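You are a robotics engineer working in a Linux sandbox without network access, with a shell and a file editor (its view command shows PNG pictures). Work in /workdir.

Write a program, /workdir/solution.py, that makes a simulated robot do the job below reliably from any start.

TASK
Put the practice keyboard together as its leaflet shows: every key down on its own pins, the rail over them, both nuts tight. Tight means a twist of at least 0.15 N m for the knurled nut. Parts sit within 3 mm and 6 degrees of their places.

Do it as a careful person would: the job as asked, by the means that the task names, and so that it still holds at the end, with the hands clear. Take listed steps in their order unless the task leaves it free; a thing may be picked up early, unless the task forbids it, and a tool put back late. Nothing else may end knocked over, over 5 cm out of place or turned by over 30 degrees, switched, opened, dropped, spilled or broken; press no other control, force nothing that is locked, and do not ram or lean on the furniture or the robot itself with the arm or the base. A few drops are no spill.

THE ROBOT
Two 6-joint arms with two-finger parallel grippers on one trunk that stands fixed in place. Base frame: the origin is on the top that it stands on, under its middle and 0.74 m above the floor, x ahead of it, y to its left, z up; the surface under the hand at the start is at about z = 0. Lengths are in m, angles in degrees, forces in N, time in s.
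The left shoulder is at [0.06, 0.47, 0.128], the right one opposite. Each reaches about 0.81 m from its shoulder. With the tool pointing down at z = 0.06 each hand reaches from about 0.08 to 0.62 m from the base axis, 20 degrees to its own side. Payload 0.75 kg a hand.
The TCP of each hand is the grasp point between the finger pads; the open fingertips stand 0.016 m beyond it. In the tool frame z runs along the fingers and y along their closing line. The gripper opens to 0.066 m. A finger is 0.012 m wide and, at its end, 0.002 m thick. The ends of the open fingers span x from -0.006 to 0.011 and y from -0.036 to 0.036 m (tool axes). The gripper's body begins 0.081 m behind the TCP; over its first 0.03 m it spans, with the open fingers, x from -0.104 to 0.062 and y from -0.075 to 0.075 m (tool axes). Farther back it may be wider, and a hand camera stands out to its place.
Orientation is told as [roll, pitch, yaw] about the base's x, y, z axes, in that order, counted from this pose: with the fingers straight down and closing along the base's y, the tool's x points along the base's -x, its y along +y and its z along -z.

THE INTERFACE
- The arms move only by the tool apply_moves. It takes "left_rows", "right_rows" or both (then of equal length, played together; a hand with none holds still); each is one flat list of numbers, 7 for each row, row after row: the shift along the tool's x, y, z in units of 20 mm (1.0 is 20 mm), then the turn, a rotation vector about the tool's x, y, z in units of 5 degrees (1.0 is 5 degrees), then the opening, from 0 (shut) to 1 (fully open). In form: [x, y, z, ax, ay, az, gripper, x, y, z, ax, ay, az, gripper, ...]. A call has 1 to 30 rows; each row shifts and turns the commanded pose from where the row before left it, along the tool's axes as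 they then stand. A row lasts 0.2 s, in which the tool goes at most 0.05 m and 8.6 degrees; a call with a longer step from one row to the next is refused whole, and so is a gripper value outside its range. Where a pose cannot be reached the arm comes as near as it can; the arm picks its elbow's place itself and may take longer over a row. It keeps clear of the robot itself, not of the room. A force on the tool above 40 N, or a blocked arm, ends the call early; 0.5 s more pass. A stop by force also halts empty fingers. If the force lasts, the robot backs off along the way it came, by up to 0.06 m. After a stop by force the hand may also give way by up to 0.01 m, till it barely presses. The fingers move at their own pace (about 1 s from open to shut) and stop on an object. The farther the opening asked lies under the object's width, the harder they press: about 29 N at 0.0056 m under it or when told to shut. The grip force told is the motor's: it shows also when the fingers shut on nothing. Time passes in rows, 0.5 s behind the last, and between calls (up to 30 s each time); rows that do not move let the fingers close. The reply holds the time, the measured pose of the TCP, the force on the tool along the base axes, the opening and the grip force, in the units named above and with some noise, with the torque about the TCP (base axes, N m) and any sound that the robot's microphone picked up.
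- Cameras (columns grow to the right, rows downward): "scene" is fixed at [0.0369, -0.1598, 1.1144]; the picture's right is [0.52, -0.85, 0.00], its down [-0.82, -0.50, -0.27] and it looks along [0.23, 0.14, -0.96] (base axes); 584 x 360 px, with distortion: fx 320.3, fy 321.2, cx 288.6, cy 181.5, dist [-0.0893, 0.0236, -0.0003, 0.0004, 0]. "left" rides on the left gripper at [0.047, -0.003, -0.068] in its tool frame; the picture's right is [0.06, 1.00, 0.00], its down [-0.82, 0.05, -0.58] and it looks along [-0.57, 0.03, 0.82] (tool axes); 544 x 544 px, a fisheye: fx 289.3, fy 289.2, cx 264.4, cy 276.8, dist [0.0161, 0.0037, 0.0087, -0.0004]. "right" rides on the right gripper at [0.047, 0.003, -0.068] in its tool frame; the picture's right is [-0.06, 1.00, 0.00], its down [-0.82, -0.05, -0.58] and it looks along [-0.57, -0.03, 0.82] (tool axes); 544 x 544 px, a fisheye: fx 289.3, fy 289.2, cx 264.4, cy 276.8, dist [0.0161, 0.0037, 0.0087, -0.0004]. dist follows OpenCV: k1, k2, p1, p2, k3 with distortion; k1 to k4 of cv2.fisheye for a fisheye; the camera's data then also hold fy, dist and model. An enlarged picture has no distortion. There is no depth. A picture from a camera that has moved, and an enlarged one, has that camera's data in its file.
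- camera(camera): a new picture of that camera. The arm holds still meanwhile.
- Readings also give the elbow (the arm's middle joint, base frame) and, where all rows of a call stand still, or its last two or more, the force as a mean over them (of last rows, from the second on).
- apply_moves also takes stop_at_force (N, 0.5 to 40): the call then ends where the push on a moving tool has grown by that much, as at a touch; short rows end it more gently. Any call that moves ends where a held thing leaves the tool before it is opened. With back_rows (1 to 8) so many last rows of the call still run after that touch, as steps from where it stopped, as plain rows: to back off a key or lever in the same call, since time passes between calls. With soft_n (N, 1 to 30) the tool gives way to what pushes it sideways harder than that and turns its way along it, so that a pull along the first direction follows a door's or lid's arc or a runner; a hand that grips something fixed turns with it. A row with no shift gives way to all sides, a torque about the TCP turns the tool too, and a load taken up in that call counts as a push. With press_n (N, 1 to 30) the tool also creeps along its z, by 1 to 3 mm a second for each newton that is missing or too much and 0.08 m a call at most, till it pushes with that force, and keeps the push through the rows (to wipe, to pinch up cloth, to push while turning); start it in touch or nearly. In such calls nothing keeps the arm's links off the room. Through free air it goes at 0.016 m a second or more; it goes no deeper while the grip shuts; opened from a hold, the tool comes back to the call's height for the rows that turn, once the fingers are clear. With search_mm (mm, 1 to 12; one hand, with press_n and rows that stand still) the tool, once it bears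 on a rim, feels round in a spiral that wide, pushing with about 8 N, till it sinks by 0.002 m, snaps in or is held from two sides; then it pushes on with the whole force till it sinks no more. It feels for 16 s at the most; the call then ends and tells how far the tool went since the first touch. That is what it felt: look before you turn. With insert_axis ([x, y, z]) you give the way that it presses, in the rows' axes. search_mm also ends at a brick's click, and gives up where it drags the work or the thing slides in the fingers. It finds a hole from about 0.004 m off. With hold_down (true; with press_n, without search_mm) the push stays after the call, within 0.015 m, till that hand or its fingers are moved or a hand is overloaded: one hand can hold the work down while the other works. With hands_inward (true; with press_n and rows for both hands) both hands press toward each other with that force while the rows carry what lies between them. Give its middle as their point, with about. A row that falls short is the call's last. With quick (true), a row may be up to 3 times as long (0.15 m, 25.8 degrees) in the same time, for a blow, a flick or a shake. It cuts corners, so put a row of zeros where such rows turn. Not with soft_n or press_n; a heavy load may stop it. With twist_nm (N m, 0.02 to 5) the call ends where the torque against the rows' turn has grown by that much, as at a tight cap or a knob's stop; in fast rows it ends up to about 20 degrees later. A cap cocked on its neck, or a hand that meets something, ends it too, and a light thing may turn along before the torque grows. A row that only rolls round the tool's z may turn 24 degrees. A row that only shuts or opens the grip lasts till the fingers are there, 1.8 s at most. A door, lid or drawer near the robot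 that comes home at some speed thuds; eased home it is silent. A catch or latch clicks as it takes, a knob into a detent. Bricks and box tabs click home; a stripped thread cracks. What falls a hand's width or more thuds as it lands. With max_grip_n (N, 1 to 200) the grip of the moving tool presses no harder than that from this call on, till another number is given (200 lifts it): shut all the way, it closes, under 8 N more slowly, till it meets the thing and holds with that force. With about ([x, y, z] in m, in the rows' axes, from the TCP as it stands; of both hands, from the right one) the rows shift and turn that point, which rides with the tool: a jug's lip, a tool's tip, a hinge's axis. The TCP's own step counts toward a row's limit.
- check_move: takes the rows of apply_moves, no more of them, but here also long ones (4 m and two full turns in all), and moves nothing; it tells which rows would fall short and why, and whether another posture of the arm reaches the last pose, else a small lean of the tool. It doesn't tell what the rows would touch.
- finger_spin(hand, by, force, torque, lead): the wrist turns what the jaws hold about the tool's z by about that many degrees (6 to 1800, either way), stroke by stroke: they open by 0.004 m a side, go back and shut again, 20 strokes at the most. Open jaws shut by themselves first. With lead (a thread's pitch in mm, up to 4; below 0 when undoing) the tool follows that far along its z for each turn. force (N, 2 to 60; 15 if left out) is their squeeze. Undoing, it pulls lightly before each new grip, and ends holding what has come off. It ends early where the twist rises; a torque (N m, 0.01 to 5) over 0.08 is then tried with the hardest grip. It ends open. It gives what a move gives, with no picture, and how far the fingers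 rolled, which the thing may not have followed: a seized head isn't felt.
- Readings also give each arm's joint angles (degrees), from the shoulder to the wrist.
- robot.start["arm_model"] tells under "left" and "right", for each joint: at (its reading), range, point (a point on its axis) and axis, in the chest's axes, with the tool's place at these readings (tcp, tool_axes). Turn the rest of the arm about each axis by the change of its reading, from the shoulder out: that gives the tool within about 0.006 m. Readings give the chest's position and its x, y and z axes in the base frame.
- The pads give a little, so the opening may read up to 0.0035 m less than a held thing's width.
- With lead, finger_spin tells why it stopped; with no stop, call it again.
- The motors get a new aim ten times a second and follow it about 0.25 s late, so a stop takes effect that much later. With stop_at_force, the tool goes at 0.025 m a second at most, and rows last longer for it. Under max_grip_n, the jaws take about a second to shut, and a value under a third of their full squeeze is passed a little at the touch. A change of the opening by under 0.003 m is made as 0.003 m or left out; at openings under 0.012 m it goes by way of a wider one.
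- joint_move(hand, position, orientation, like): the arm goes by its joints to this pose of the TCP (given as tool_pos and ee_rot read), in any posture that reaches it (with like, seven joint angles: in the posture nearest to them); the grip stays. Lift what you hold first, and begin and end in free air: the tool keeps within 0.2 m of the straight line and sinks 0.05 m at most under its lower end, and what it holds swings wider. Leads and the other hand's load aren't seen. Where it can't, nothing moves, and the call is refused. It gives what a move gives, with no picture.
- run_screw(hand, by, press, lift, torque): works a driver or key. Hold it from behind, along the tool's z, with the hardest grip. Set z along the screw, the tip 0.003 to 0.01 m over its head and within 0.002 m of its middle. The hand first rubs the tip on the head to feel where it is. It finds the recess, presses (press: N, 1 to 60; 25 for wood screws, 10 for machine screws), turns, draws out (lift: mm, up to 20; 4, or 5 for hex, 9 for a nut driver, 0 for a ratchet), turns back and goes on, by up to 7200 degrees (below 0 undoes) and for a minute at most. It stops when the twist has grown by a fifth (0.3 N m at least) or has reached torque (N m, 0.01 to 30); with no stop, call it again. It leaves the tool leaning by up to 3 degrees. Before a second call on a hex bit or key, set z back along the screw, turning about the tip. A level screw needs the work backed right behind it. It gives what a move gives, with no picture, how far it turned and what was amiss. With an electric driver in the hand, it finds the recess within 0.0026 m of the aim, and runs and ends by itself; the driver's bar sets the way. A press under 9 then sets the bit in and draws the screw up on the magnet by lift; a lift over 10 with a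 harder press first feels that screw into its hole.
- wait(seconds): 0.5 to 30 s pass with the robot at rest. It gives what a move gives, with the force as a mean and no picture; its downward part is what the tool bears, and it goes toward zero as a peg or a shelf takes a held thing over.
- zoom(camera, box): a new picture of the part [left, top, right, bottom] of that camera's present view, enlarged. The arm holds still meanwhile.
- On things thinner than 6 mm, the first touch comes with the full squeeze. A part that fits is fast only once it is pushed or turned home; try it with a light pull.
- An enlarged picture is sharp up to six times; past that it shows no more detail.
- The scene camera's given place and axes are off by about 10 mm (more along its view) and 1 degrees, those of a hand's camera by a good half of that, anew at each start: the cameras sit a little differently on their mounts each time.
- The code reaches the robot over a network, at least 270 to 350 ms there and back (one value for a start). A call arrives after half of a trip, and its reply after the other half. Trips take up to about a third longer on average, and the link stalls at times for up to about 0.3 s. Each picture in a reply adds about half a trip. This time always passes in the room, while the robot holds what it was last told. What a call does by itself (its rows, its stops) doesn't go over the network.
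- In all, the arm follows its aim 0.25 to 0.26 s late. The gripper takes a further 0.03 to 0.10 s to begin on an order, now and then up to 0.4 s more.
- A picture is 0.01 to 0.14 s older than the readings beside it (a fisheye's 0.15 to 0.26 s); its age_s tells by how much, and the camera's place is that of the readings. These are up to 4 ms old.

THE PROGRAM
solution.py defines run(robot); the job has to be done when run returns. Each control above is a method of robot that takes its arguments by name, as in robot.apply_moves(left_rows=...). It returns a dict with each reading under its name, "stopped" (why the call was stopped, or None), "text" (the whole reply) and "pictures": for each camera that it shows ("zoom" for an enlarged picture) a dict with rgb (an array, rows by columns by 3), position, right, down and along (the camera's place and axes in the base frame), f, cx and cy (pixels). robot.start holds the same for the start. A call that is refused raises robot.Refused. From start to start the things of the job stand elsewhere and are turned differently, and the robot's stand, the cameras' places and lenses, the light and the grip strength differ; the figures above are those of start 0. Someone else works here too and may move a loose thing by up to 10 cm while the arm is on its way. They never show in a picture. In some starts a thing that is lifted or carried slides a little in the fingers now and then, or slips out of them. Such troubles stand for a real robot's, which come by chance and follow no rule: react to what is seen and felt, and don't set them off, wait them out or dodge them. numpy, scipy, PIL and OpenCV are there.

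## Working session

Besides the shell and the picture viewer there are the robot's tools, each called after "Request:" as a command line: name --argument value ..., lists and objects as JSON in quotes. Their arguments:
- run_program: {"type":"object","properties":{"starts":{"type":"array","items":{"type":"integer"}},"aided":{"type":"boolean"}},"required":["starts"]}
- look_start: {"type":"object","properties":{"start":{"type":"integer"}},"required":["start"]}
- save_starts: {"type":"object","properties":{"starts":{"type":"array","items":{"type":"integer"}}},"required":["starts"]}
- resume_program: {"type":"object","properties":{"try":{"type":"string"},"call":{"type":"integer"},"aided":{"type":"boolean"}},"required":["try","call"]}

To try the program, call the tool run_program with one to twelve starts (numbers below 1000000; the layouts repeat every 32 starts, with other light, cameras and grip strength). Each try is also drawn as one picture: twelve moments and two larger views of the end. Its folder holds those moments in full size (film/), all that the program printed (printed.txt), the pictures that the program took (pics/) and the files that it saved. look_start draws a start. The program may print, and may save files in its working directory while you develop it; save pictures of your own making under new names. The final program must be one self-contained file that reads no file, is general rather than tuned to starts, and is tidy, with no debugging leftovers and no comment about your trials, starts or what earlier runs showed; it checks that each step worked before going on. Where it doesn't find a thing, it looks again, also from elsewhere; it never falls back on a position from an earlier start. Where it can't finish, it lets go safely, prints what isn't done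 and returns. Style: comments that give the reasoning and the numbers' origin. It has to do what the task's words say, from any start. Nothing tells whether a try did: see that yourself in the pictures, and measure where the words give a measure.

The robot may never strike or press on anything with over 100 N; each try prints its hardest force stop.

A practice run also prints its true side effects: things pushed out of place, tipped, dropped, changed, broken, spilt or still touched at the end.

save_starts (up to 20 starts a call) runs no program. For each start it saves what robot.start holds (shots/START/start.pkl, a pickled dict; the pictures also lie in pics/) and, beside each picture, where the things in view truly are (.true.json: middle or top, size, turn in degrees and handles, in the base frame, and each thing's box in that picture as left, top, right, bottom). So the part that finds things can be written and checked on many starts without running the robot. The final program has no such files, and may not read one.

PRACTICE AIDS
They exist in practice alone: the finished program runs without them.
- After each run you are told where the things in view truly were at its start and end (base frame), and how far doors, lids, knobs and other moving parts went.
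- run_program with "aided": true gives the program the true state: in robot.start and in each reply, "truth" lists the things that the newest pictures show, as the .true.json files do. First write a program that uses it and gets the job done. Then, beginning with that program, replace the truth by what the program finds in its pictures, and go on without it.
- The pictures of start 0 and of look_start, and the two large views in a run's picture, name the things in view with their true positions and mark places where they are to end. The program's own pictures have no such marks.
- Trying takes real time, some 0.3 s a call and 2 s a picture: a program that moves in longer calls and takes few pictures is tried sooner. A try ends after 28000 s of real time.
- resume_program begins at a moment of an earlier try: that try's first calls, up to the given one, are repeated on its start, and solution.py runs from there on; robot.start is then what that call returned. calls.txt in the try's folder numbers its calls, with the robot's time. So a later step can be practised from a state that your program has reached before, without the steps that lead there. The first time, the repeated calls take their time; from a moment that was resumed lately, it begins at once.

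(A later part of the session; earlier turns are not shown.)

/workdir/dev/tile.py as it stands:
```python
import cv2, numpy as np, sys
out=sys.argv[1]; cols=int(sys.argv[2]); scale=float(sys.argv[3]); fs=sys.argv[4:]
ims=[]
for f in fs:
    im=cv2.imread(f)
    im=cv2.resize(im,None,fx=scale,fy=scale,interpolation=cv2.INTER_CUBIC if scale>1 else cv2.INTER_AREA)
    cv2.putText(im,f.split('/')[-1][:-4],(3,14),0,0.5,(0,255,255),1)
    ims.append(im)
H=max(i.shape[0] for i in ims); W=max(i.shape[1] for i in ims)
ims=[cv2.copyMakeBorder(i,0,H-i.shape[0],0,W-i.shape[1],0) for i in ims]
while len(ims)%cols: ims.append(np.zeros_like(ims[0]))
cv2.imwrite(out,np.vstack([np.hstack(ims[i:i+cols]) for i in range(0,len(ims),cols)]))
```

Request:
run_program --starts '[0]'

```text
start 0: the program ran to its end; ended at 53 s after 59 calls; force stops 0; side effects: none; picture: runs/005_start0/film.png
truly, at the start (base frame, m): key bed middle [0.305, -0.025, 0.038], turned -99.0 degrees; red dot key middle [0.324, -0.293, 0.009], turned 94.0 degrees; sharp key middle [0.318, 0.201, 0.014], turned -89.0 degrees; orange dot key middle [0.32, 0.385, 0.009], turned -90.0 degrees; sharp key middle [0.268, -0.243, 0.014], turned -87.0 degrees; yellow dot key middle [0.308, 0.327, 0.009], turned -101.0 degrees; green dot key middle [0.299, -0.454, 0.009], turned -93.0 degrees; sharp key middle [0.354, -0.505, 0.014], turned 100.0 degrees; teal dot key middle [0.333, 0.15, 0.009], turned -87.0 degrees; sharp key middle [0.4, 0.46, 0.014], turned -106.0 degrees; blue dot key middle [0.32, -0.193, 0.009], turned -90.0 degrees; sharp key middle [0.354, -0.339, 0.014], turned -87.0 degrees; purple dot key middle [0.28, -0.387, 0.009], turned -84.0 degrees; pink dot key middle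 [0.292, 0.255, 0.009], turned -82.0 degrees; key stop rail middle [0.475, 0.265, 0.006], turned -90.0 degrees; knurled nut middle [0.571, -0.351, 0.007], turned 68.0 degrees
truly, at the end (base frame, m): key bed middle [0.305, -0.025, 0.038], turned -99.0 degrees; red dot key middle [0.324, -0.293, 0.009], turned 94.0 degrees; sharp key middle [0.318, 0.201, 0.014], turned -89.0 degrees; orange dot key middle [0.32, 0.385, 0.009], turned -90.0 degrees; sharp key middle [0.268, -0.243, 0.014], turned -87.0 degrees; yellow dot key middle [0.308, 0.327, 0.009], turned -101.0 degrees; green dot key middle [0.299, -0.454, 0.009], turned -93.0 degrees; sharp key middle [0.354, -0.505, 0.014], turned 100.0 degrees; teal dot key middle [0.333, 0.15, 0.009], turned -87.0 degrees; sharp key middle [0.4, 0.46, 0.014], turned -106.0 degrees; blue dot key middle [0.32, -0.193, 0.009], turned -90.0 degrees; sharp key middle [0.354, -0.339, 0.014], turned -87.0 degrees; purple dot key middle [0.28, -0.387, 0.009], turned -84.0 degrees; pink dot key middle [0.292, 0.255, 0.009], turned -82.0 degrees; key stop rail middle [0.475, 0.265, 0.006], turned -90.0 degrees; knurled nut middle [0.571, -0.351, 0.007], turned 68.0 degrees
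left t 2.5 cmd [0.3  0.35 0.25] err mm [ 3.2 -1.  -0.9] rot err [-0.2 -0.2  0.2] F [3.8, -1.8, 2.1] open 0.066 None []
right t 4.6 cmd [ 0.355  -0.0264  0.2445] err mm [  0.7 -37.9  -8.1] rot err [-1.  -1.6 -0. ] F [-0.1, -0.3, -0.2] open 0.066 None []
right t 9.1 cmd [ 0.2361 -0.0264  0.2394] err mm [ -2.  -40.2 -19.6] rot err [-2.  -1.8  0.2] F [0.0, 0.3, -1.8] open 0.066 None []
right t 13.1 cmd [ 0.1652 -0.0264  0.2026] err mm [ -0.3 -39.1 -10.1] rot err [ 0.4 -2.4  0.3] F [0.7, 2.2, 1.9] open 0.066 None []
right t 17.9 cmd [ 0.2188 -0.1132  0.2141] err mm [ -0.6 -37.9 -10.2] rot err [-0.3 -2.3 -0. ] F [0.6, 5.5, 1.4] open 0.066 None []
right t 22.5 cmd [ 0.2957 -0.148   0.2141] err mm [ -2.6 -40.   -7.7] rot err [-0.3 -2.3 -0. ] F [-3.9, -0.9, -1.8] open 0.066 None []
right t 28.1 cmd [ 0.4288 -0.0264  0.2138] err mm [-29.4 -66.9  -7. ] rot err [ 10.3 -13.4  17.8] F [-1.7, -2.1, -1.2] open 0.066 None []
right t 33.4 cmd [ 0.3  -0.3   0.25] err mm [ 58.5 -90.5 -80.4] rot err [ 10.8 -13.6  17.4] F [5.2, -0.2, 1.3] open 0.066 None []
left t 36.8 cmd [0.2188 0.0632 0.2141] err mm [-1.9  4.8 -0.8] rot err [ 0.3 -0.2 -0.1] F [-0.7, 5.5, -0.8] open 0.066 None []
left t 41.4 cmd [0.2957 0.098  0.2141] err mm [-2.4  0.9  0.3] rot err [-0.2 -0.3 -0.1] F [-4.0, 4.0, -3.0] open 0.066 None []
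left t 47.0 cmd [0.3  0.35 0.25] err mm [-1.7  0.8 -4.4] rot err [-0.4  0.5 -0.4] F [0.8, 0.3, -3.9] open 0.066 None []
right t 49.8 cmd [ 0.36 -0.08  0.22] err mm [-12.  -86.1 -31.2] rot err [ 10.3 -13.7  17.2] F [-2.9, -4.0, -0.8] open 0.066 None []
```

```bash
cd /workdir; P=runs/005_start0/pics; ls $P/*zoom.png | tr '\n' ' '; python3 dev/tile.py pics/a.png 3 1 $(ls $P/*zoom.png | awk 'NR%5==1' | head -9);  python3 dev/tile.py pics/b.png 3 1 $(ls $P/*zoom.png | tail -6)
```

```text
runs/005_start0/pics/003_zoom.png runs/005_start0/pics/004_zoom.png runs/005_start0/pics/006_zoom.png runs/005_start0/pics/007_zoom.png runs/005_start0/pics/008_zoom.png runs/005_start0/pics/010_zoom.png runs/005_start0/pics/011_zoom.png runs/005_start0/pics/012_zoom.png runs/005_start0/pics/013_zoom.png runs/005_start0/pics/015_zoom.png runs/005_start0/pics/017_zoom.png runs/005_start0/pics/018_zoom.png runs/005_start0/pics/019_zoom.png runs/005_start0/pics/020_zoom.png runs/005_start0/pics/021_zoom.png runs/005_start0/pics/024_zoom.png runs/005_start0/pics/025_zoom.png runs/005_start0/pics/026_zoom.png runs/005_start0/pics/027_zoom.png runs/005_start0/pics/028_zoom.png runs/005_start0/pics/030_zoom.png runs/005_start0/pics/031_zoom.png runs/005_start0/pics/033_zoom.png runs/005_start0/pics/034_zoom.png runs/005_start0/pics/035_zoom.png runs/005_start0/pics/037_zoom.png runs/005_start0/pics/039_zoom.png runs/005_start0/pics/040_zoom.png runs/005_start0/pics/041_zoom.png runs/005_start0/pics/042_zoom.png runs/005_start0/pics/046_zoom.png runs/005_start0/pics/047_zoom.png runs/005_start0/pics/048_zoom.png runs/005_start0/pics/049_zoom.png runs/005_start0/pics/050_zoom.png runs/005_start0/pics/053_zoom.png runs/005_start0/pics/054_zoom.png runs/005_start0/pics/055_zoom.png runs/005_start0/pics/056_zoom.png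 runs/005_start0/pics/057_zoom.png runs/005_start0/pics/062_zoom.png runs/005_start0/pics/063_zoom.png runs/005_start0/pics/064_zoom.png runs/005_start0/pics/065_zoom.png runs/005_start0/pics/066_zoom.png runs/005_start0/pics/068_zoom.png 
```

View /workdir/pics/a.png

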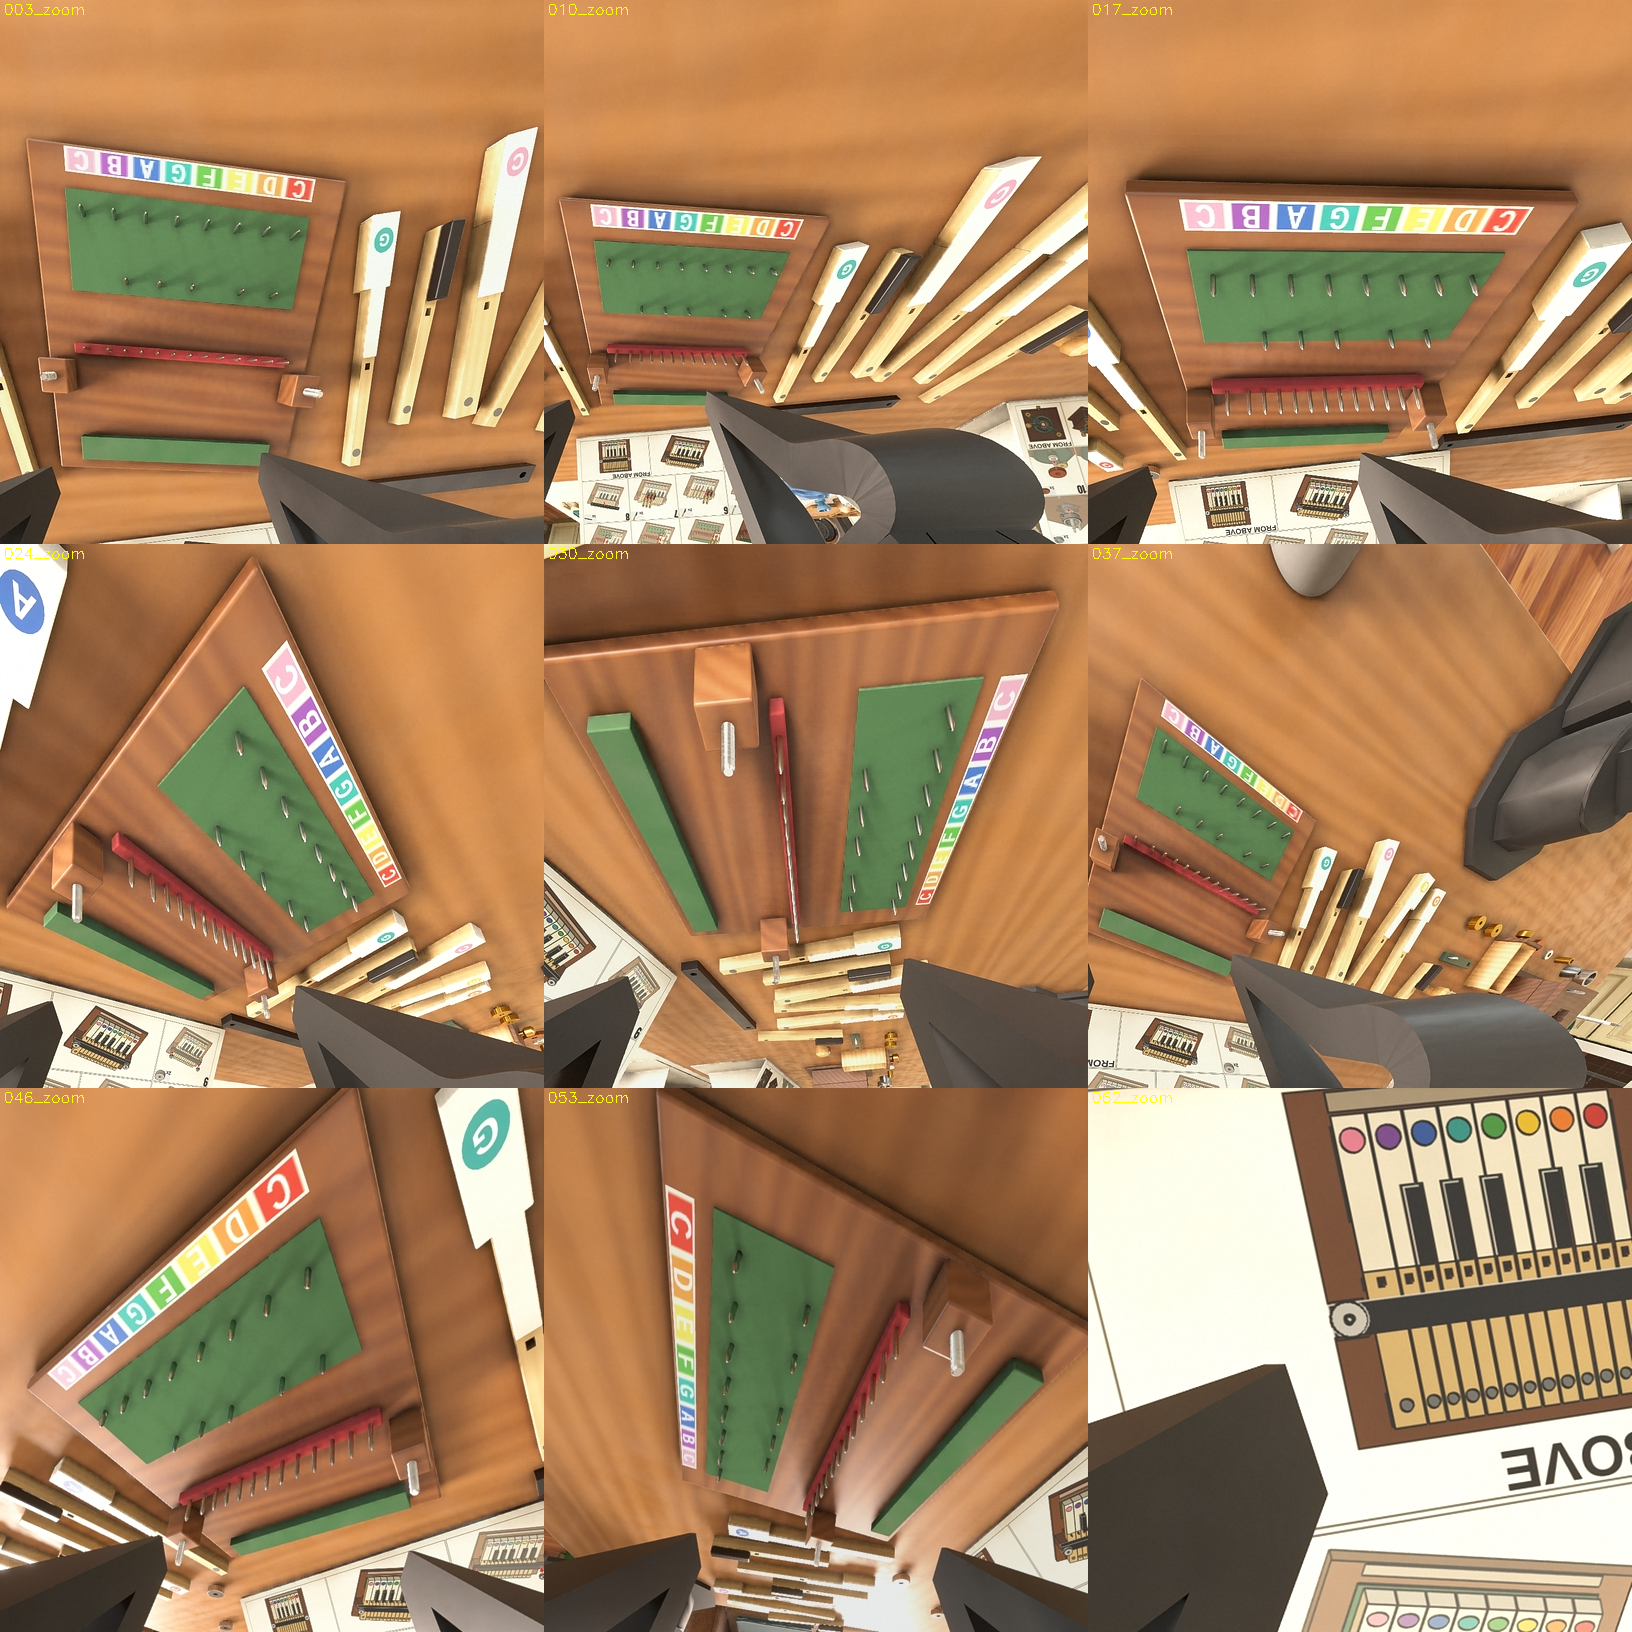

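```bash
cd /workdir; cat > dev/ba0.py <<'EOF'
import numpy as np, json, pickle
from scipy.optimize import least_squares
from scipy.spatial.transform import Rotation as Rot
np.set_printoptions(precision=1,suppress=True,linewidth=200)
P='runs/005_start0/pics/'
obs={
'003':((0,0),dict(pFR=(28,139),pFL=(346,181),pBR=(62,465),lFR=(64,146),lBR=(65,171),lFL=(315,178),lBL=(312,201),fFR=(65,187),fBR=(72,289),fFL=(309,216),fBL=(293,310),sR=(45,376),sL=(319,394),bBR=(82,459),w1=(298,235),w8=(81,210),s1=(275,296),s5=(127,284))),
'017':((1088,0),dict(pFR=(1126,193),pFL=(1577,203),qFR=(1129,180),lFR=(1180,200),lFL=(1533,208),lBR=(1185,231),lBL=(1516,234),fFR=(1187,251),fFL=(1504,253),fBR=(1202,342),fBL=(1452,338),sR=(1201,457),sL=(1436,447),w1=(1476,296),w8=(1213,296),s1=(1428,348),s5=(1266,349),b13=(1229,411))),
'024':((0,544),dict(lFR=(286,642),lBR=(263,668),lFL=(400,880),lBL=(389,887),fFR=(245,687),fBR=(158,785),fFL=(373,898),fBL=(311,932),sR=(77,920),sL=(264,1017),w8=(240,755),w1=(356,910),s5=(219,845),s1=(307,929),b13=(132,887),bBR=(45,921))),
'030':((544,544),dict(lFR=(1027,674),lBR=(1001,677),lFL=(929,903),lBL=(916,904),fFR=(983,677),fBR=(859,688),fFL=(902,909),fBL=(842,912),pFR=(1059,604),qFR=(1054,591),sR=(728,773),sL=(776,982),bBR=(587,733),w8=(952,730),w1=(895,913),s5=(866,792),s1=(850,911),b13=(780,773))),
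'046':((0,1088),dict(lFL=(296,1150),lBL=(308,1191),lFR=(49,1378),lBR=(66,1389),fFL=(320,1217),fBL=(362,1350),fFR=(78,1402),fBR=(147,1464),sL=(414,1493),sR=(180,1564),w1=(309,1288),w8=(102,1425),s1=(323,1373),s5=(176,1450),b1=(372,1450))),
'053':((544,1088),dict(lFL=(666,1186),lBL=(693,1196),lFR=(681,1466),lBR=(695,1468),fFL=(714,1206),fBL=(834,1267),fFR=(706,1474),fBR=(769,1491),sL=(957,1373),sR=(820,1563),w1=(735,1271),s1=(806,1326),s5=(766,1471),b1=(888,1372))),
}
names=sorted({k for o in obs.values() for k in o[1]})
cams={k:json.load(open(P+k+'_zoom.json')) for k in obs}
Rb=Rot.from_euler('z',-99,degrees=True).as_matrix(); tb=np.array([305,-25,0.])
def cam0(k):
    c=cams[k]; return Rb.T@np.array([c['right'],c['down'],c['along']]).T, Rb.T@(np.array(c['position'])*1000-tb)
def res(x):
    pts=dict(zip(names,x[:3*len(names)].reshape(-1,3))); cs=x[3*len(names):].reshape(-1,6); r=[]
    for (k,(off,o)),c in zip(obs.items(),cs):
        R,t=cam0(k); R=Rot.from_rotvec(c[:3]).as_matrix()@R; t=t+c[3:]
        for n,uv in o.items():
            X=(pts[n]-t)@R
            r+=list(cams[k]['f']*X[:2]/X[2]+[cams[k]['cx'],cams[k]['cy']]-np.array(uv)+off)
        r+=list(c[:3]*1)+list(c[3:]*0.005)
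    # gauge: symmetric, level
    r+=[10*(pts['fFL'][i]-pts['fFR'][i]) for i in (1,2)]+[10*(pts['fFL'][0]+pts['fFR'][0]),10*(pts['fFL'][2]-pts['fBL'][2]),10*pts['qFR'][2],10*(pts['pFR'][1]+pts['pBR'][1]),10*(pts['pFR'][1]+119)]
    return np.array(r)
x0=np.r_[np.tile([0,0,20.],len(names)),np.zeros(6*len(obs))]
s=least_squares(res,x0,loss='soft_l1')
print(np.sqrt(np.mean(s.fun**2)))
for n,p in zip(names,s.x[:3*len(names)].reshape(-1,3)): print(n,p)
out={}
for k,c in zip(obs,s.x[3*len(names):].reshape(-1,6)):
    print(k,np.degrees(c[:3]),c[3:]); out[k]=c
pickle.dump(out,open('dev/ba0.pkl','wb'))
EOF
python3 dev/ba0.py; cat runs/005_start0/pics/003_zoom.json
```

```text
1.152529881236718
b1 [-86.1   2.   56.2]
b13 [79.8  7.7 41. ]
bBR [ 92.7 102.4  16.3]
fBL [-93.5 -36.   11.7]
fBR [ 93.7 -35.   10. ]
fFL [-93.3 -95.7  11.7]
fFR [ 93.3 -95.7  11.7]
lBL [ -92.3 -105.4   11.5]
lBR [  92.2 -105.    11. ]
lFL [ -92.  -117.3   11.9]
lFR [  92.4 -117.    11.6]
pBR [121.7 119.  -12.6]
pFL [-115.8 -119.2   11. ]
pFR [ 117.1 -119.     9.4]
qFR [ 116.6 -119.3    0. ]
s1 [-71.2 -41.6  25.4]
s5 [ 48.4 -41.5  24.8]
sL [-105.6   28.4   69.5]
sR [105.3  30.   67.9]
w1 [-81.  -81.   25.9]
w8 [ 80.4 -81.2  25.9]
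003 [-1.8  4.7 -1.6] [-4.9  1.3 12.3]
017 [-5.2  1.1 -3.5] [-6.7 -5.1 -1.4]
024 [-4.3  3.1 -3.7] [ -2.5 -17.2  -3.9]
030 [-4.8  4.3 -4.5] [ 2.8 -7.5 -4. ]
046 [-304.    -1.4  203.5] [-4.4 10.9 -2.6]
053 [-5.5 -1.3  1.5] [-1.   2.6 -6.2]
{"position": [0.3184, -0.0587, 0.3137], "right": [0.0622, 0.998, -0.0122], "down": [0.8866, -0.0496, 0.4598], "along": [0.4583, -0.0394, -0.8879], "f": 309.9, "cx": 177.5, "cy": 521.1, "age_s": 0.189}
```

```bash
cd /workdir; sed -i 's/^x0=np.r_.*/guess=dict(b1=(-80,8,41),b13=(80,8,41),pBR=(120,119,10))\nimport re\nx0=np.r_[np.array([guess.get(n,({"L":-90,"R":90}.get(n[-1],0),-50,15)) for n in names],float).ravel(),np.zeros(6*len(obs))]/; s/r+=list(c\[:3\]\*1)+list(c\[3:\]\*0.005)/r+=list(c[:3]*30)+list(c[3:]*0.05)/; s/pBR=(62,465),//; s/10\*(pts\[.pFR.\]\[1\]+pts\[.pBR.\]\[1\]),/10*(pts["lFR"][0]-92),/; s/,loss=.soft_l1.//' dev/ba0.py; python3 dev/ba0.py
```

```text
1.1089786949449143
b1 [-84.9  -0.5  54.8]
b13 [78.8  6.  43.6]
bBR [ 91.9 100.4  21.9]
fBL [-92.9 -36.9  12. ]
fBR [ 93.3 -35.7  12.2]
fFL [-92.7 -96.   12. ]
fFR [ 92.7 -96.   12. ]
lBL [ -91.6 -105.7   10.3]
lBR [  91.7 -105.2   11.1]
lFL [ -91.2 -117.4   10.4]
lFR [  92.  -117.    11.6]
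pFL [-114.7 -119.2    9.3]
pFR [ 116.4 -119.     9.5]
qFR [ 116. -119.    0.]
s1 [-70.6 -42.8  25.9]
s5 [ 48.  -42.3  26.1]
sL [-105.1   25.7   71.2]
sR [104.4  27.2  71.6]
w1 [-80.3 -81.9  25.3]
w8 [ 79.9 -81.8  26.3]
003 [-0.2  4.2 -1.6] [-7.8 -8.6 13.1]
017 [-3.7  0.6 -3.6] [-9.5 -9.7 -5.4]
024 [-2.8  2.8 -3.5] [ -4.9 -22.7  -5.6]
030 [-3.3  3.9 -4.4] [ -0.7 -13.9  -1.5]
046 [-2.8 -0.3  3.2] [-4.5  3.  -7.6]
053 [-3.9 -1.9  1.5] [-1.5 -4.7 -9.6]
```

```bash
cd /workdir; cat > dev/geo.py <<'EOF'
"""offline: edge-based bundle adjustment of box models (mm)"""
import numpy as np, cv2, json
from scipy.spatial.transform import Rotation as Rot
from scipy.optimize import least_squares
from scipy.ndimage import map_coordinates
np.set_printoptions(precision=2,suppress=True,linewidth=200)
EDGES=[]
for ax in range(3):
    o=[a for a in range(3) if a!=ax]
    for i in (0,1):
        for j in (0,1):
            a=[0,0,0]; a[o[0]]=i; a[o[1]]=j; b=list(a); b[ax]=1; EDGES.append((np.array(a,float),np.array(b,float)))
def load(path):
    c=json.load(open(path[:-4]+'.json')); c['im']=cv2.imread(path).astype(np.float32)
    c['R']=np.array([c['right'],c['down'],c['along']]).T; u,_,v=np.linalg.svd(c['R']); c['R']=u@v
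    c['t']=np.array(c['position'])*1000; c['name']=path.split('/')[-1][:3]
    g=cv2.cvtColor(c['im'],cv2.COLOR_BGR2GRAY); hsv=c['im'].max(2)-c['im'].min(2)
    return c
def proj(c,R,t,P):
    X=(P-t)@R
    return c['f']*X[:,:2]/X[:,2:]+[c['cx'],c['cy']]
def hits(B,o,P):
    d=P-o
    with np.errstate(all='ignore'):
        t0=(B[None,:,0]+0.03-o)/d[:,None]; t1=(B[None,:,1]-0.03-o)/d[:,None]
    lo=np.minimum(t0,t1).max(2); hi=np.maximum(t0,t1).min(2)
    return (lo<hi)&(lo<1-1e-4)&(hi>0)
def samples(B,use,step=3.0):
    idx=[];fr=[];tg=[]
    for i,b in enumerate(B):
        for e,(a,bb) in enumerate(EDGES):
            if not use(i,a,bb): continue
            L=np.linalg.norm((bb-a)*(b[1]-b[0])); n=int(L/step)
            if L<2.5: continue
            n=max(n,2)
            for s in (np.arange(n)+1)/(n+1): idx.append(i); fr.append(a+(bb-a)*s); tg.append(bb-a)
    return np.array(idx),np.array(fr),np.array(tg)
def pts(B,idx,fr): return B[idx,0]+fr*(B[idx,1]-B[idx,0])
def search(im,uv,n,rad,thr=6):
    s=np.arange(-rad-1,rad+1.01,0.5); tt=np.c_[-n[:,1],n[:,0]]
    prof=0
    for k in (-2,-1,0,1,2):
        q=uv[:,None]+s[None,:,None]*n[:,None]+k*tt[:,None]
        prof=prof+cv2.remap(im,q[...,0].astype(np.float32),q[...,1].astype(np.float32),cv2.INTER_LINEAR,borderMode=cv2.BORDER_REPLICATE)/5
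    g=np.linalg.norm(prof[:,4:]-prof[:,:-4],axis=2); s=s[2:-2]
    k=np.argmax(g*np.exp(-0.5*(s/rad)**2),1); k=np.clip(k,1,len(s)-2); r=np.arange(len(k))
    a,b,c=g[r,k-1],g[r,k],g[r,k+1]
    ok=(b>=a)&(b>=c)&(b>thr*2)
    return s[k]+0.25*np.clip((a-c)/(a-2*b+c-1e-6),-1,1),ok,b
def draw(c,R,t,B,extra=None,scale=2,step=1.5):
    im=cv2.resize(c['im'],None,fx=scale,fy=scale,interpolation=cv2.INTER_CUBIC).clip(0,255).astype(np.uint8)
    idx,fr,tg=samples(B,lambda *a:True,step); P=pts(B,idx,fr); P=P[~hits(B,t,P).any(1)]
    for u in proj(c,R,t,P):
        u=(u+0.5)*scale-0.5
        if 0<=u[0]<im.shape[1]-1 and 0<=u[1]<im.shape[0]-1: im[int(u[1]+.5),int(u[0]+.5)]=(255,255,0)
    if extra is not None:
        for u in proj(c,R,t,extra):
            u=(u+0.5)*scale-0.5
            if abs(u).max()<5000: cv2.circle(im,(int(u[0]+.5),int(u[1]+.5)),1,(255,0,255),-1)
    return im
def box(x0,x1,y0,y1,z0,z1): return [[x0,y0,z0],[x1,y1,z1]]
def ba(cams,groups,poses,model,par,free,use,rads,prior=None,thr=6):
    """poses[g]=(R,t) camera in the model frame shared by the pictures of group g"""
    for rad in rads:
        B=np.array(model(par),float); idx,fr,tg=samples(B,use); data=[]
        for c,g in zip(cams,groups):
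            R,t=poses[g]; P=pts(B,idx,fr); uv=proj(c,R,t,P); d=proj(c,R,t,P+0.5*tg)-uv
            ln=np.linalg.norm(d,axis=1); n=np.c_[d[:,1],-d[:,0]]/(ln[:,None]+1e-9)
            v=~hits(B,t,P).any(1)&(uv>5).all(1)&(uv<538).all(1)&(ln>0.15*0.5*c['f']/np.linalg.norm(P-t,axis=1))&(((P-t)@R)[:,2]>10)
            v=np.where(v)[0]
            if len(v)==0: continue
            rr=max(2,round(rad*c['f']/np.median(np.linalg.norm(P[v]-t,axis=1))))
            s,ok,_=search(c['im'],uv[v],n[v],rr,thr); v=v[ok]
            data.append((c,g,v,uv[v]+s[ok,None]*n[v],n[v]))
        G=sorted(poses)
        def res(x):
            p=dict(par); p.update(zip(free,x)); B=np.array(model(p),float); P=pts(B,idx,fr); r=[]
            ps={g:(Rot.from_rotvec(v[:3]/200).as_matrix()@poses[g][0],poses[g][1]+v[3:]) for g,v in zip(G,x[len(free):].reshape(-1,6))}
            for c,g,v,uv,n in data: r.append(((proj(c,*ps[g],P[v])-uv)*n).sum(1))
            r.append(0.02*(x[:len(free)]-[par[k] for k in free])); r.append(0.02*x[len(free):])
            res.p,res.ps=p,ps
            return np.concatenate(r)
        s=least_squares(res,np.r_[[par[k] for k in free],np.zeros(6*len(G))],loss='cauchy',f_scale=max(0.5,rad*0.7),max_nfev=15)
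        res(s.x); par=res.p; poses=res.ps
        print('rad',rad,'n',len(s.fun),'med',np.median(abs(s.fun)))
    return par,poses
EOF
cat > dev/ba1.py <<'EOF'
import sys,glob,pickle; sys.path.insert(0,'dev')
from geo import *
fs=sorted(glob.glob('runs/005_start0/pics/*zoom.png'))[:40]
b0=pickle.load(open('dev/ba0.pkl','rb'))
Rb=Rot.from_euler('z',-99,degrees=True).as_matrix(); tb=np.array([305,-25,0.])
cams=[];groups=[];poses={}
for i in range(0,40,5):
    k=fs[i].split('/')[-1][:3]
    if k not in b0: continue
    for f in fs[i:i+5]:
        c=load(f); cams.append(c); groups.append(c['name'])
        poses[c['name']]=(Rot.from_rotvec(b0[k][:3]).as_matrix()@Rb.T@c['R'],Rb.T@(c['t']-tb)+b0[k][3:])
par=dict(px=116,py0=-119,py1=119,pz=10,lx=92,ly0=-117,ly1=-105,lz=10.3,fx=93,fy0=-96,fy1=-36,fz=12,rx=93,ry0=3,ry1=9,rz=20,bx=93,by0=84,by1=101,bz=20,qx0=95,qx1=117,qy0=17,qy1=39,qz=48)
def model(p):
    g=lambda s:[(-p[k[1:]] if k[0]=='-' else p[k]) if k!='0' else 0 for k in s.split()]
    return [box(*g('-px px py0 py1 0 pz')),box(*g('-lx lx ly0 ly1 pz lz')),box(*g('-fx fx fy0 fy1 pz fz')),box(*g('-rx rx ry0 ry1 pz rz')),box(*g('-bx bx by0 by1 pz bz')),box(*g('qx0 qx1 qy0 qy1 pz qz')),box(*g('-qx1 -qx0 qy0 qy1 pz qz'))]
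if __name__=='__main__':
    B=np.array(model(par),float)
    ims=[draw(c,*poses[g],B,scale=1.5) for c,g in list(zip(cams,groups))[::5]]
    cv2.imwrite('pics/a.png',np.vstack([np.hstack(ims[1:3]),np.hstack([ims[3],ims[5]])]))
EOF
python3 dev/ba1.py
```

```text
(no output)
```

View /workdir/pics/a.png

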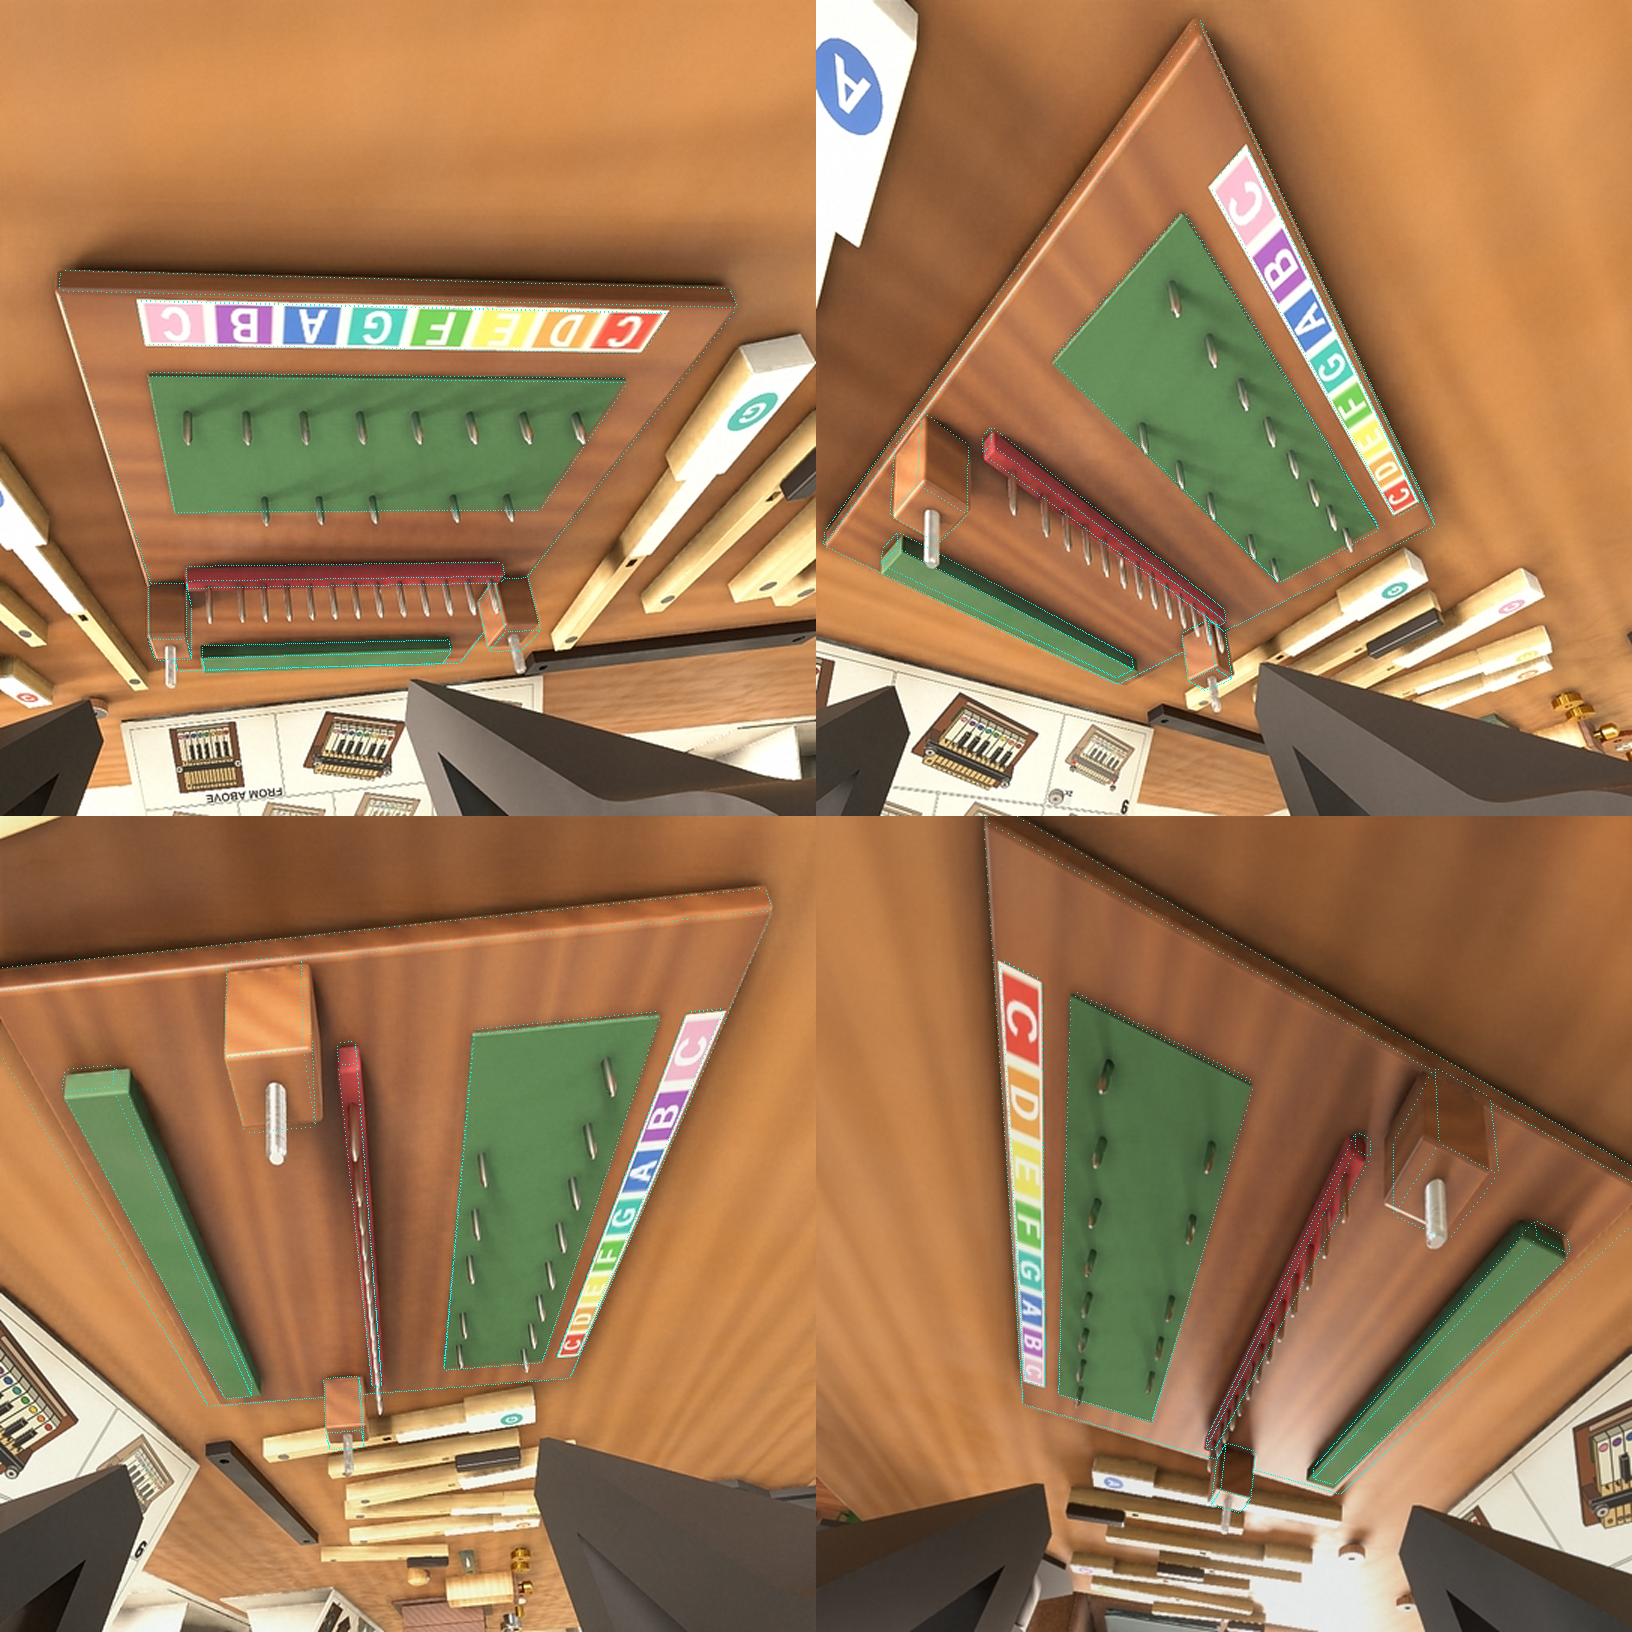

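```bash
cd /workdir; cat > dev/ba2.py <<'EOF'
import sys,glob,pickle; sys.path.insert(0,'dev')
from ba1 import *
par.update(py1=112,by0=81,by1=101,ry0=2,ry1=9,qy0=16.5,qy1=38.5,qz=46,qx0=94,qx1=116)
S=120/116; d=-119+119*S
for k in par: par[k]=par[k]*S+(d if k[1]=='y' else 0)
for g in poses: poses[g]=(poses[g][0],poses[g][1]*S+[0,d,0])
def use(i,a,b):
    if i in (1,2): return a[2]==1 and b[2]==1
    return True
free=[k for k in par if k not in ('px','py0','pz')]
free.append('pz')
par,poses=ba(cams,groups,poses,model,par,free,use,[2.5,1.5,1.0,0.7,0.5])
print({k:round(float(v),2) for k,v in par.items()})
pickle.dump((par,poses),open('dev/ba2.pkl','wb'))
B=np.array(model(par),float)
ims=[draw(c,*poses[g],B,scale=1.5) for c,g in zip(cams,groups)]
cv2.imwrite('pics/a.png',np.vstack([np.hstack([ims[11],ims[13]]),np.hstack([ims[16],ims[18]])]))
EOF
time python3 dev/ba2.py
```

```text
rad 2.5 n 12252 med 0.5017619501053818
rad 1.5 n 13001 med 0.2693235859151894
rad 1.0 n 13102 med 0.21569454376823094
rad 0.7 n 12893 med 0.18022946460532535
rad 0.5 n 12939 med 0.16911610870684177
{'px': 120.0, 'py0': -119.0, 'py1': 118.1, 'pz': 9.02, 'lx': 94.11, 'ly0': -117.14, 'ly1': -104.07, 'lz': 10.19, 'fx': 95.35, 'fy0': -94.94, 'fy1': -33.15, 'fz': 10.85, 'rx': 95.48, 'ry0': 5.8, 'ry1': 13.82, 'rz': 18.3, 'bx': 94.89, 'by0': 84.89, 'by1': 107.19, 'bz': 19.69, 'qx0': 97.51, 'qx1': 118.88, 'qy0': 18.75, 'qy1': 43.71, 'qz': 45.3}
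real	0m25.944s
user	0m40.552s
sys	0m0.599s
```

View /workdir/pics/a.png

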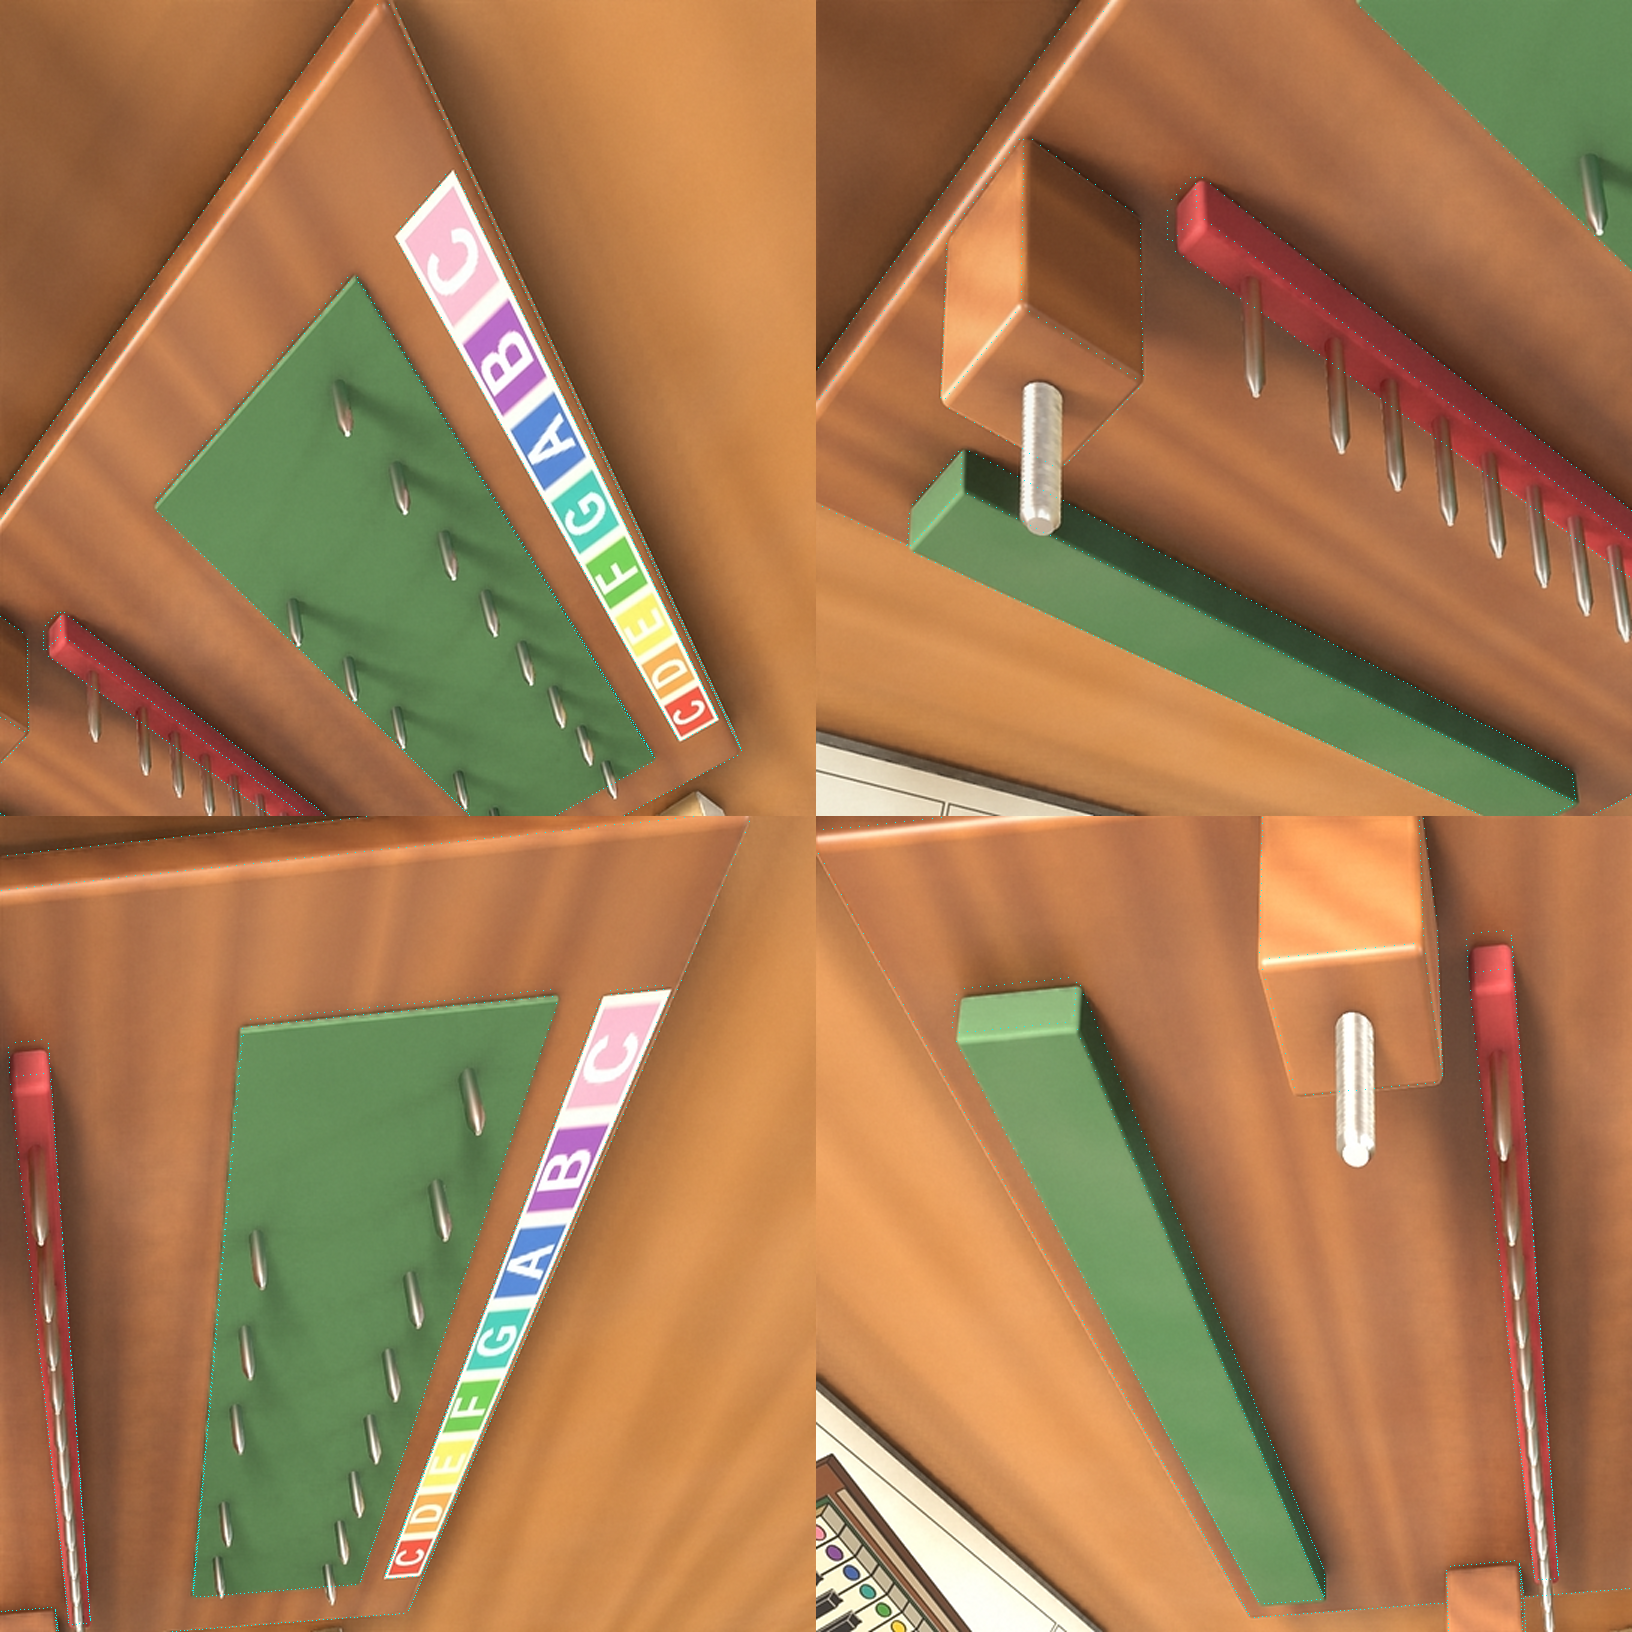

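```bash
cd /workdir; cat > dev/ba3.py <<'EOF'
import sys,glob,pickle; sys.path.insert(0,'dev')
from ba1 import *
par,poses=pickle.load(open('dev/ba2.pkl','rb'))
par.update(pz=10,lz=10.1,lx=94,rz=21,rx=95,bx=95,fx=95,ry0=6,ry1=14)
def use(i,a,b):
    if i in (1,2): return a[2]==1 and b[2]==1
    if i==0: return False
    return True
free=[k for k in par if k not in ('px','py0','py1','pz','lx','lz','ly0')]
par['ly0']=-117
par,poses=ba(cams,groups,poses,model,par,free,use,[1.0,0.7,0.5,0.4])
print({k:round(float(v),2) for k,v in par.items()})
pickle.dump((par,poses),open('dev/ba3.pkl','wb'))
O={11:((0,0),dict(w8=(347,435),w8b=(341,386),w7=(405,514),s5=(298,645),b13=(96,741))),13:((816,0),dict(b13=(1257,396),b13b=(1252,286),b12=(1342,453),st=(1042,522),stb=(1043,393))),
16:((0,816),dict(w8=(479,1134),w8b=(470,1076),w7=(447,1241),s5=(262,1290),b13=(40,1244))),18:((816,816),dict(b13=(1503,1159),b12=(1511,1245),st=(1356,1155),stb=(1354,1021)))}
from collections import defaultdict
rays=defaultdict(list)
for i,(off,o) in O.items():
    c=cams[i];R,t=poses[groups[i]]
    for n,uv in o.items():
        u=(np.array(uv)-off+0.5)/1.5-0.5; d=R@[(u[0]-c['cx'])/c['f'],(u[1]-c['cy'])/c['f'],1]; rays[n].append((t,d/np.linalg.norm(d)))
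for n,rs in rays.items():
    if len(rs)>1:
        A=sum(np.eye(3)-np.outer(d,d) for t,d in rs); b=sum((np.eye(3)-np.outer(d,d))@t for t,d in rs); print(n,np.linalg.solve(A,b))
t,d=rays['b13b'][0]; print(t+d*(82.25-t[0])/d[0])
for i in (11,13,16,18): print(cams[i]['f'],poses[groups[i]][1])
EOF
time python3 dev/ba3.py
```

```text
rad 1.0 n 8479 med 0.1549167379570076
rad 0.7 n 9004 med 0.12577875980161524
rad 0.5 n 9191 med 0.11881638139547948
rad 0.4 n 9227 med 0.11510546931209552
{'px': 120.0, 'py0': -119.0, 'py1': 118.1, 'pz': 10.0, 'lx': 94.0, 'ly0': -117.0, 'ly1': -103.93, 'lz': 10.1, 'fx': 95.16, 'fy0': -94.8, 'fy1': -32.95, 'fz': 10.85, 'rx': 94.57, 'ry0': 5.6, 'ry1': 13.5, 'rz': 21.7, 'bx': 94.75, 'by0': 84.54, 'by1': 106.94, 'bz': 20.41, 'qx0': 97.56, 'qx1': 118.79, 'qy0': 18.63, 'qy1': 43.93, 'qz': 45.19}
w8 [ 82.07 -80.76  27.39]
w8b [ 81.79 -81.56  11.1 ]
w7 [ 58.73 -80.86  27.84]
s5 [ 49.8  -40.53  26.86]
b13 [81.4   9.85 44.19]
b12 [63.06  9.77 44.43]
st [107.59  31.45  71.04]
stb [108.03  31.49  44.86]
[82.25  8.92 21.24]
555.2 [ 199.32 -131.87  232.77]
940.3 [ 201.12 -131.99  232.2 ]
694.6 [245.96   4.57 239.96]
767.3 [245.48   3.59 237.38]
real	0m16.601s
user	0m26.930s
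sys	0m0.351s
```

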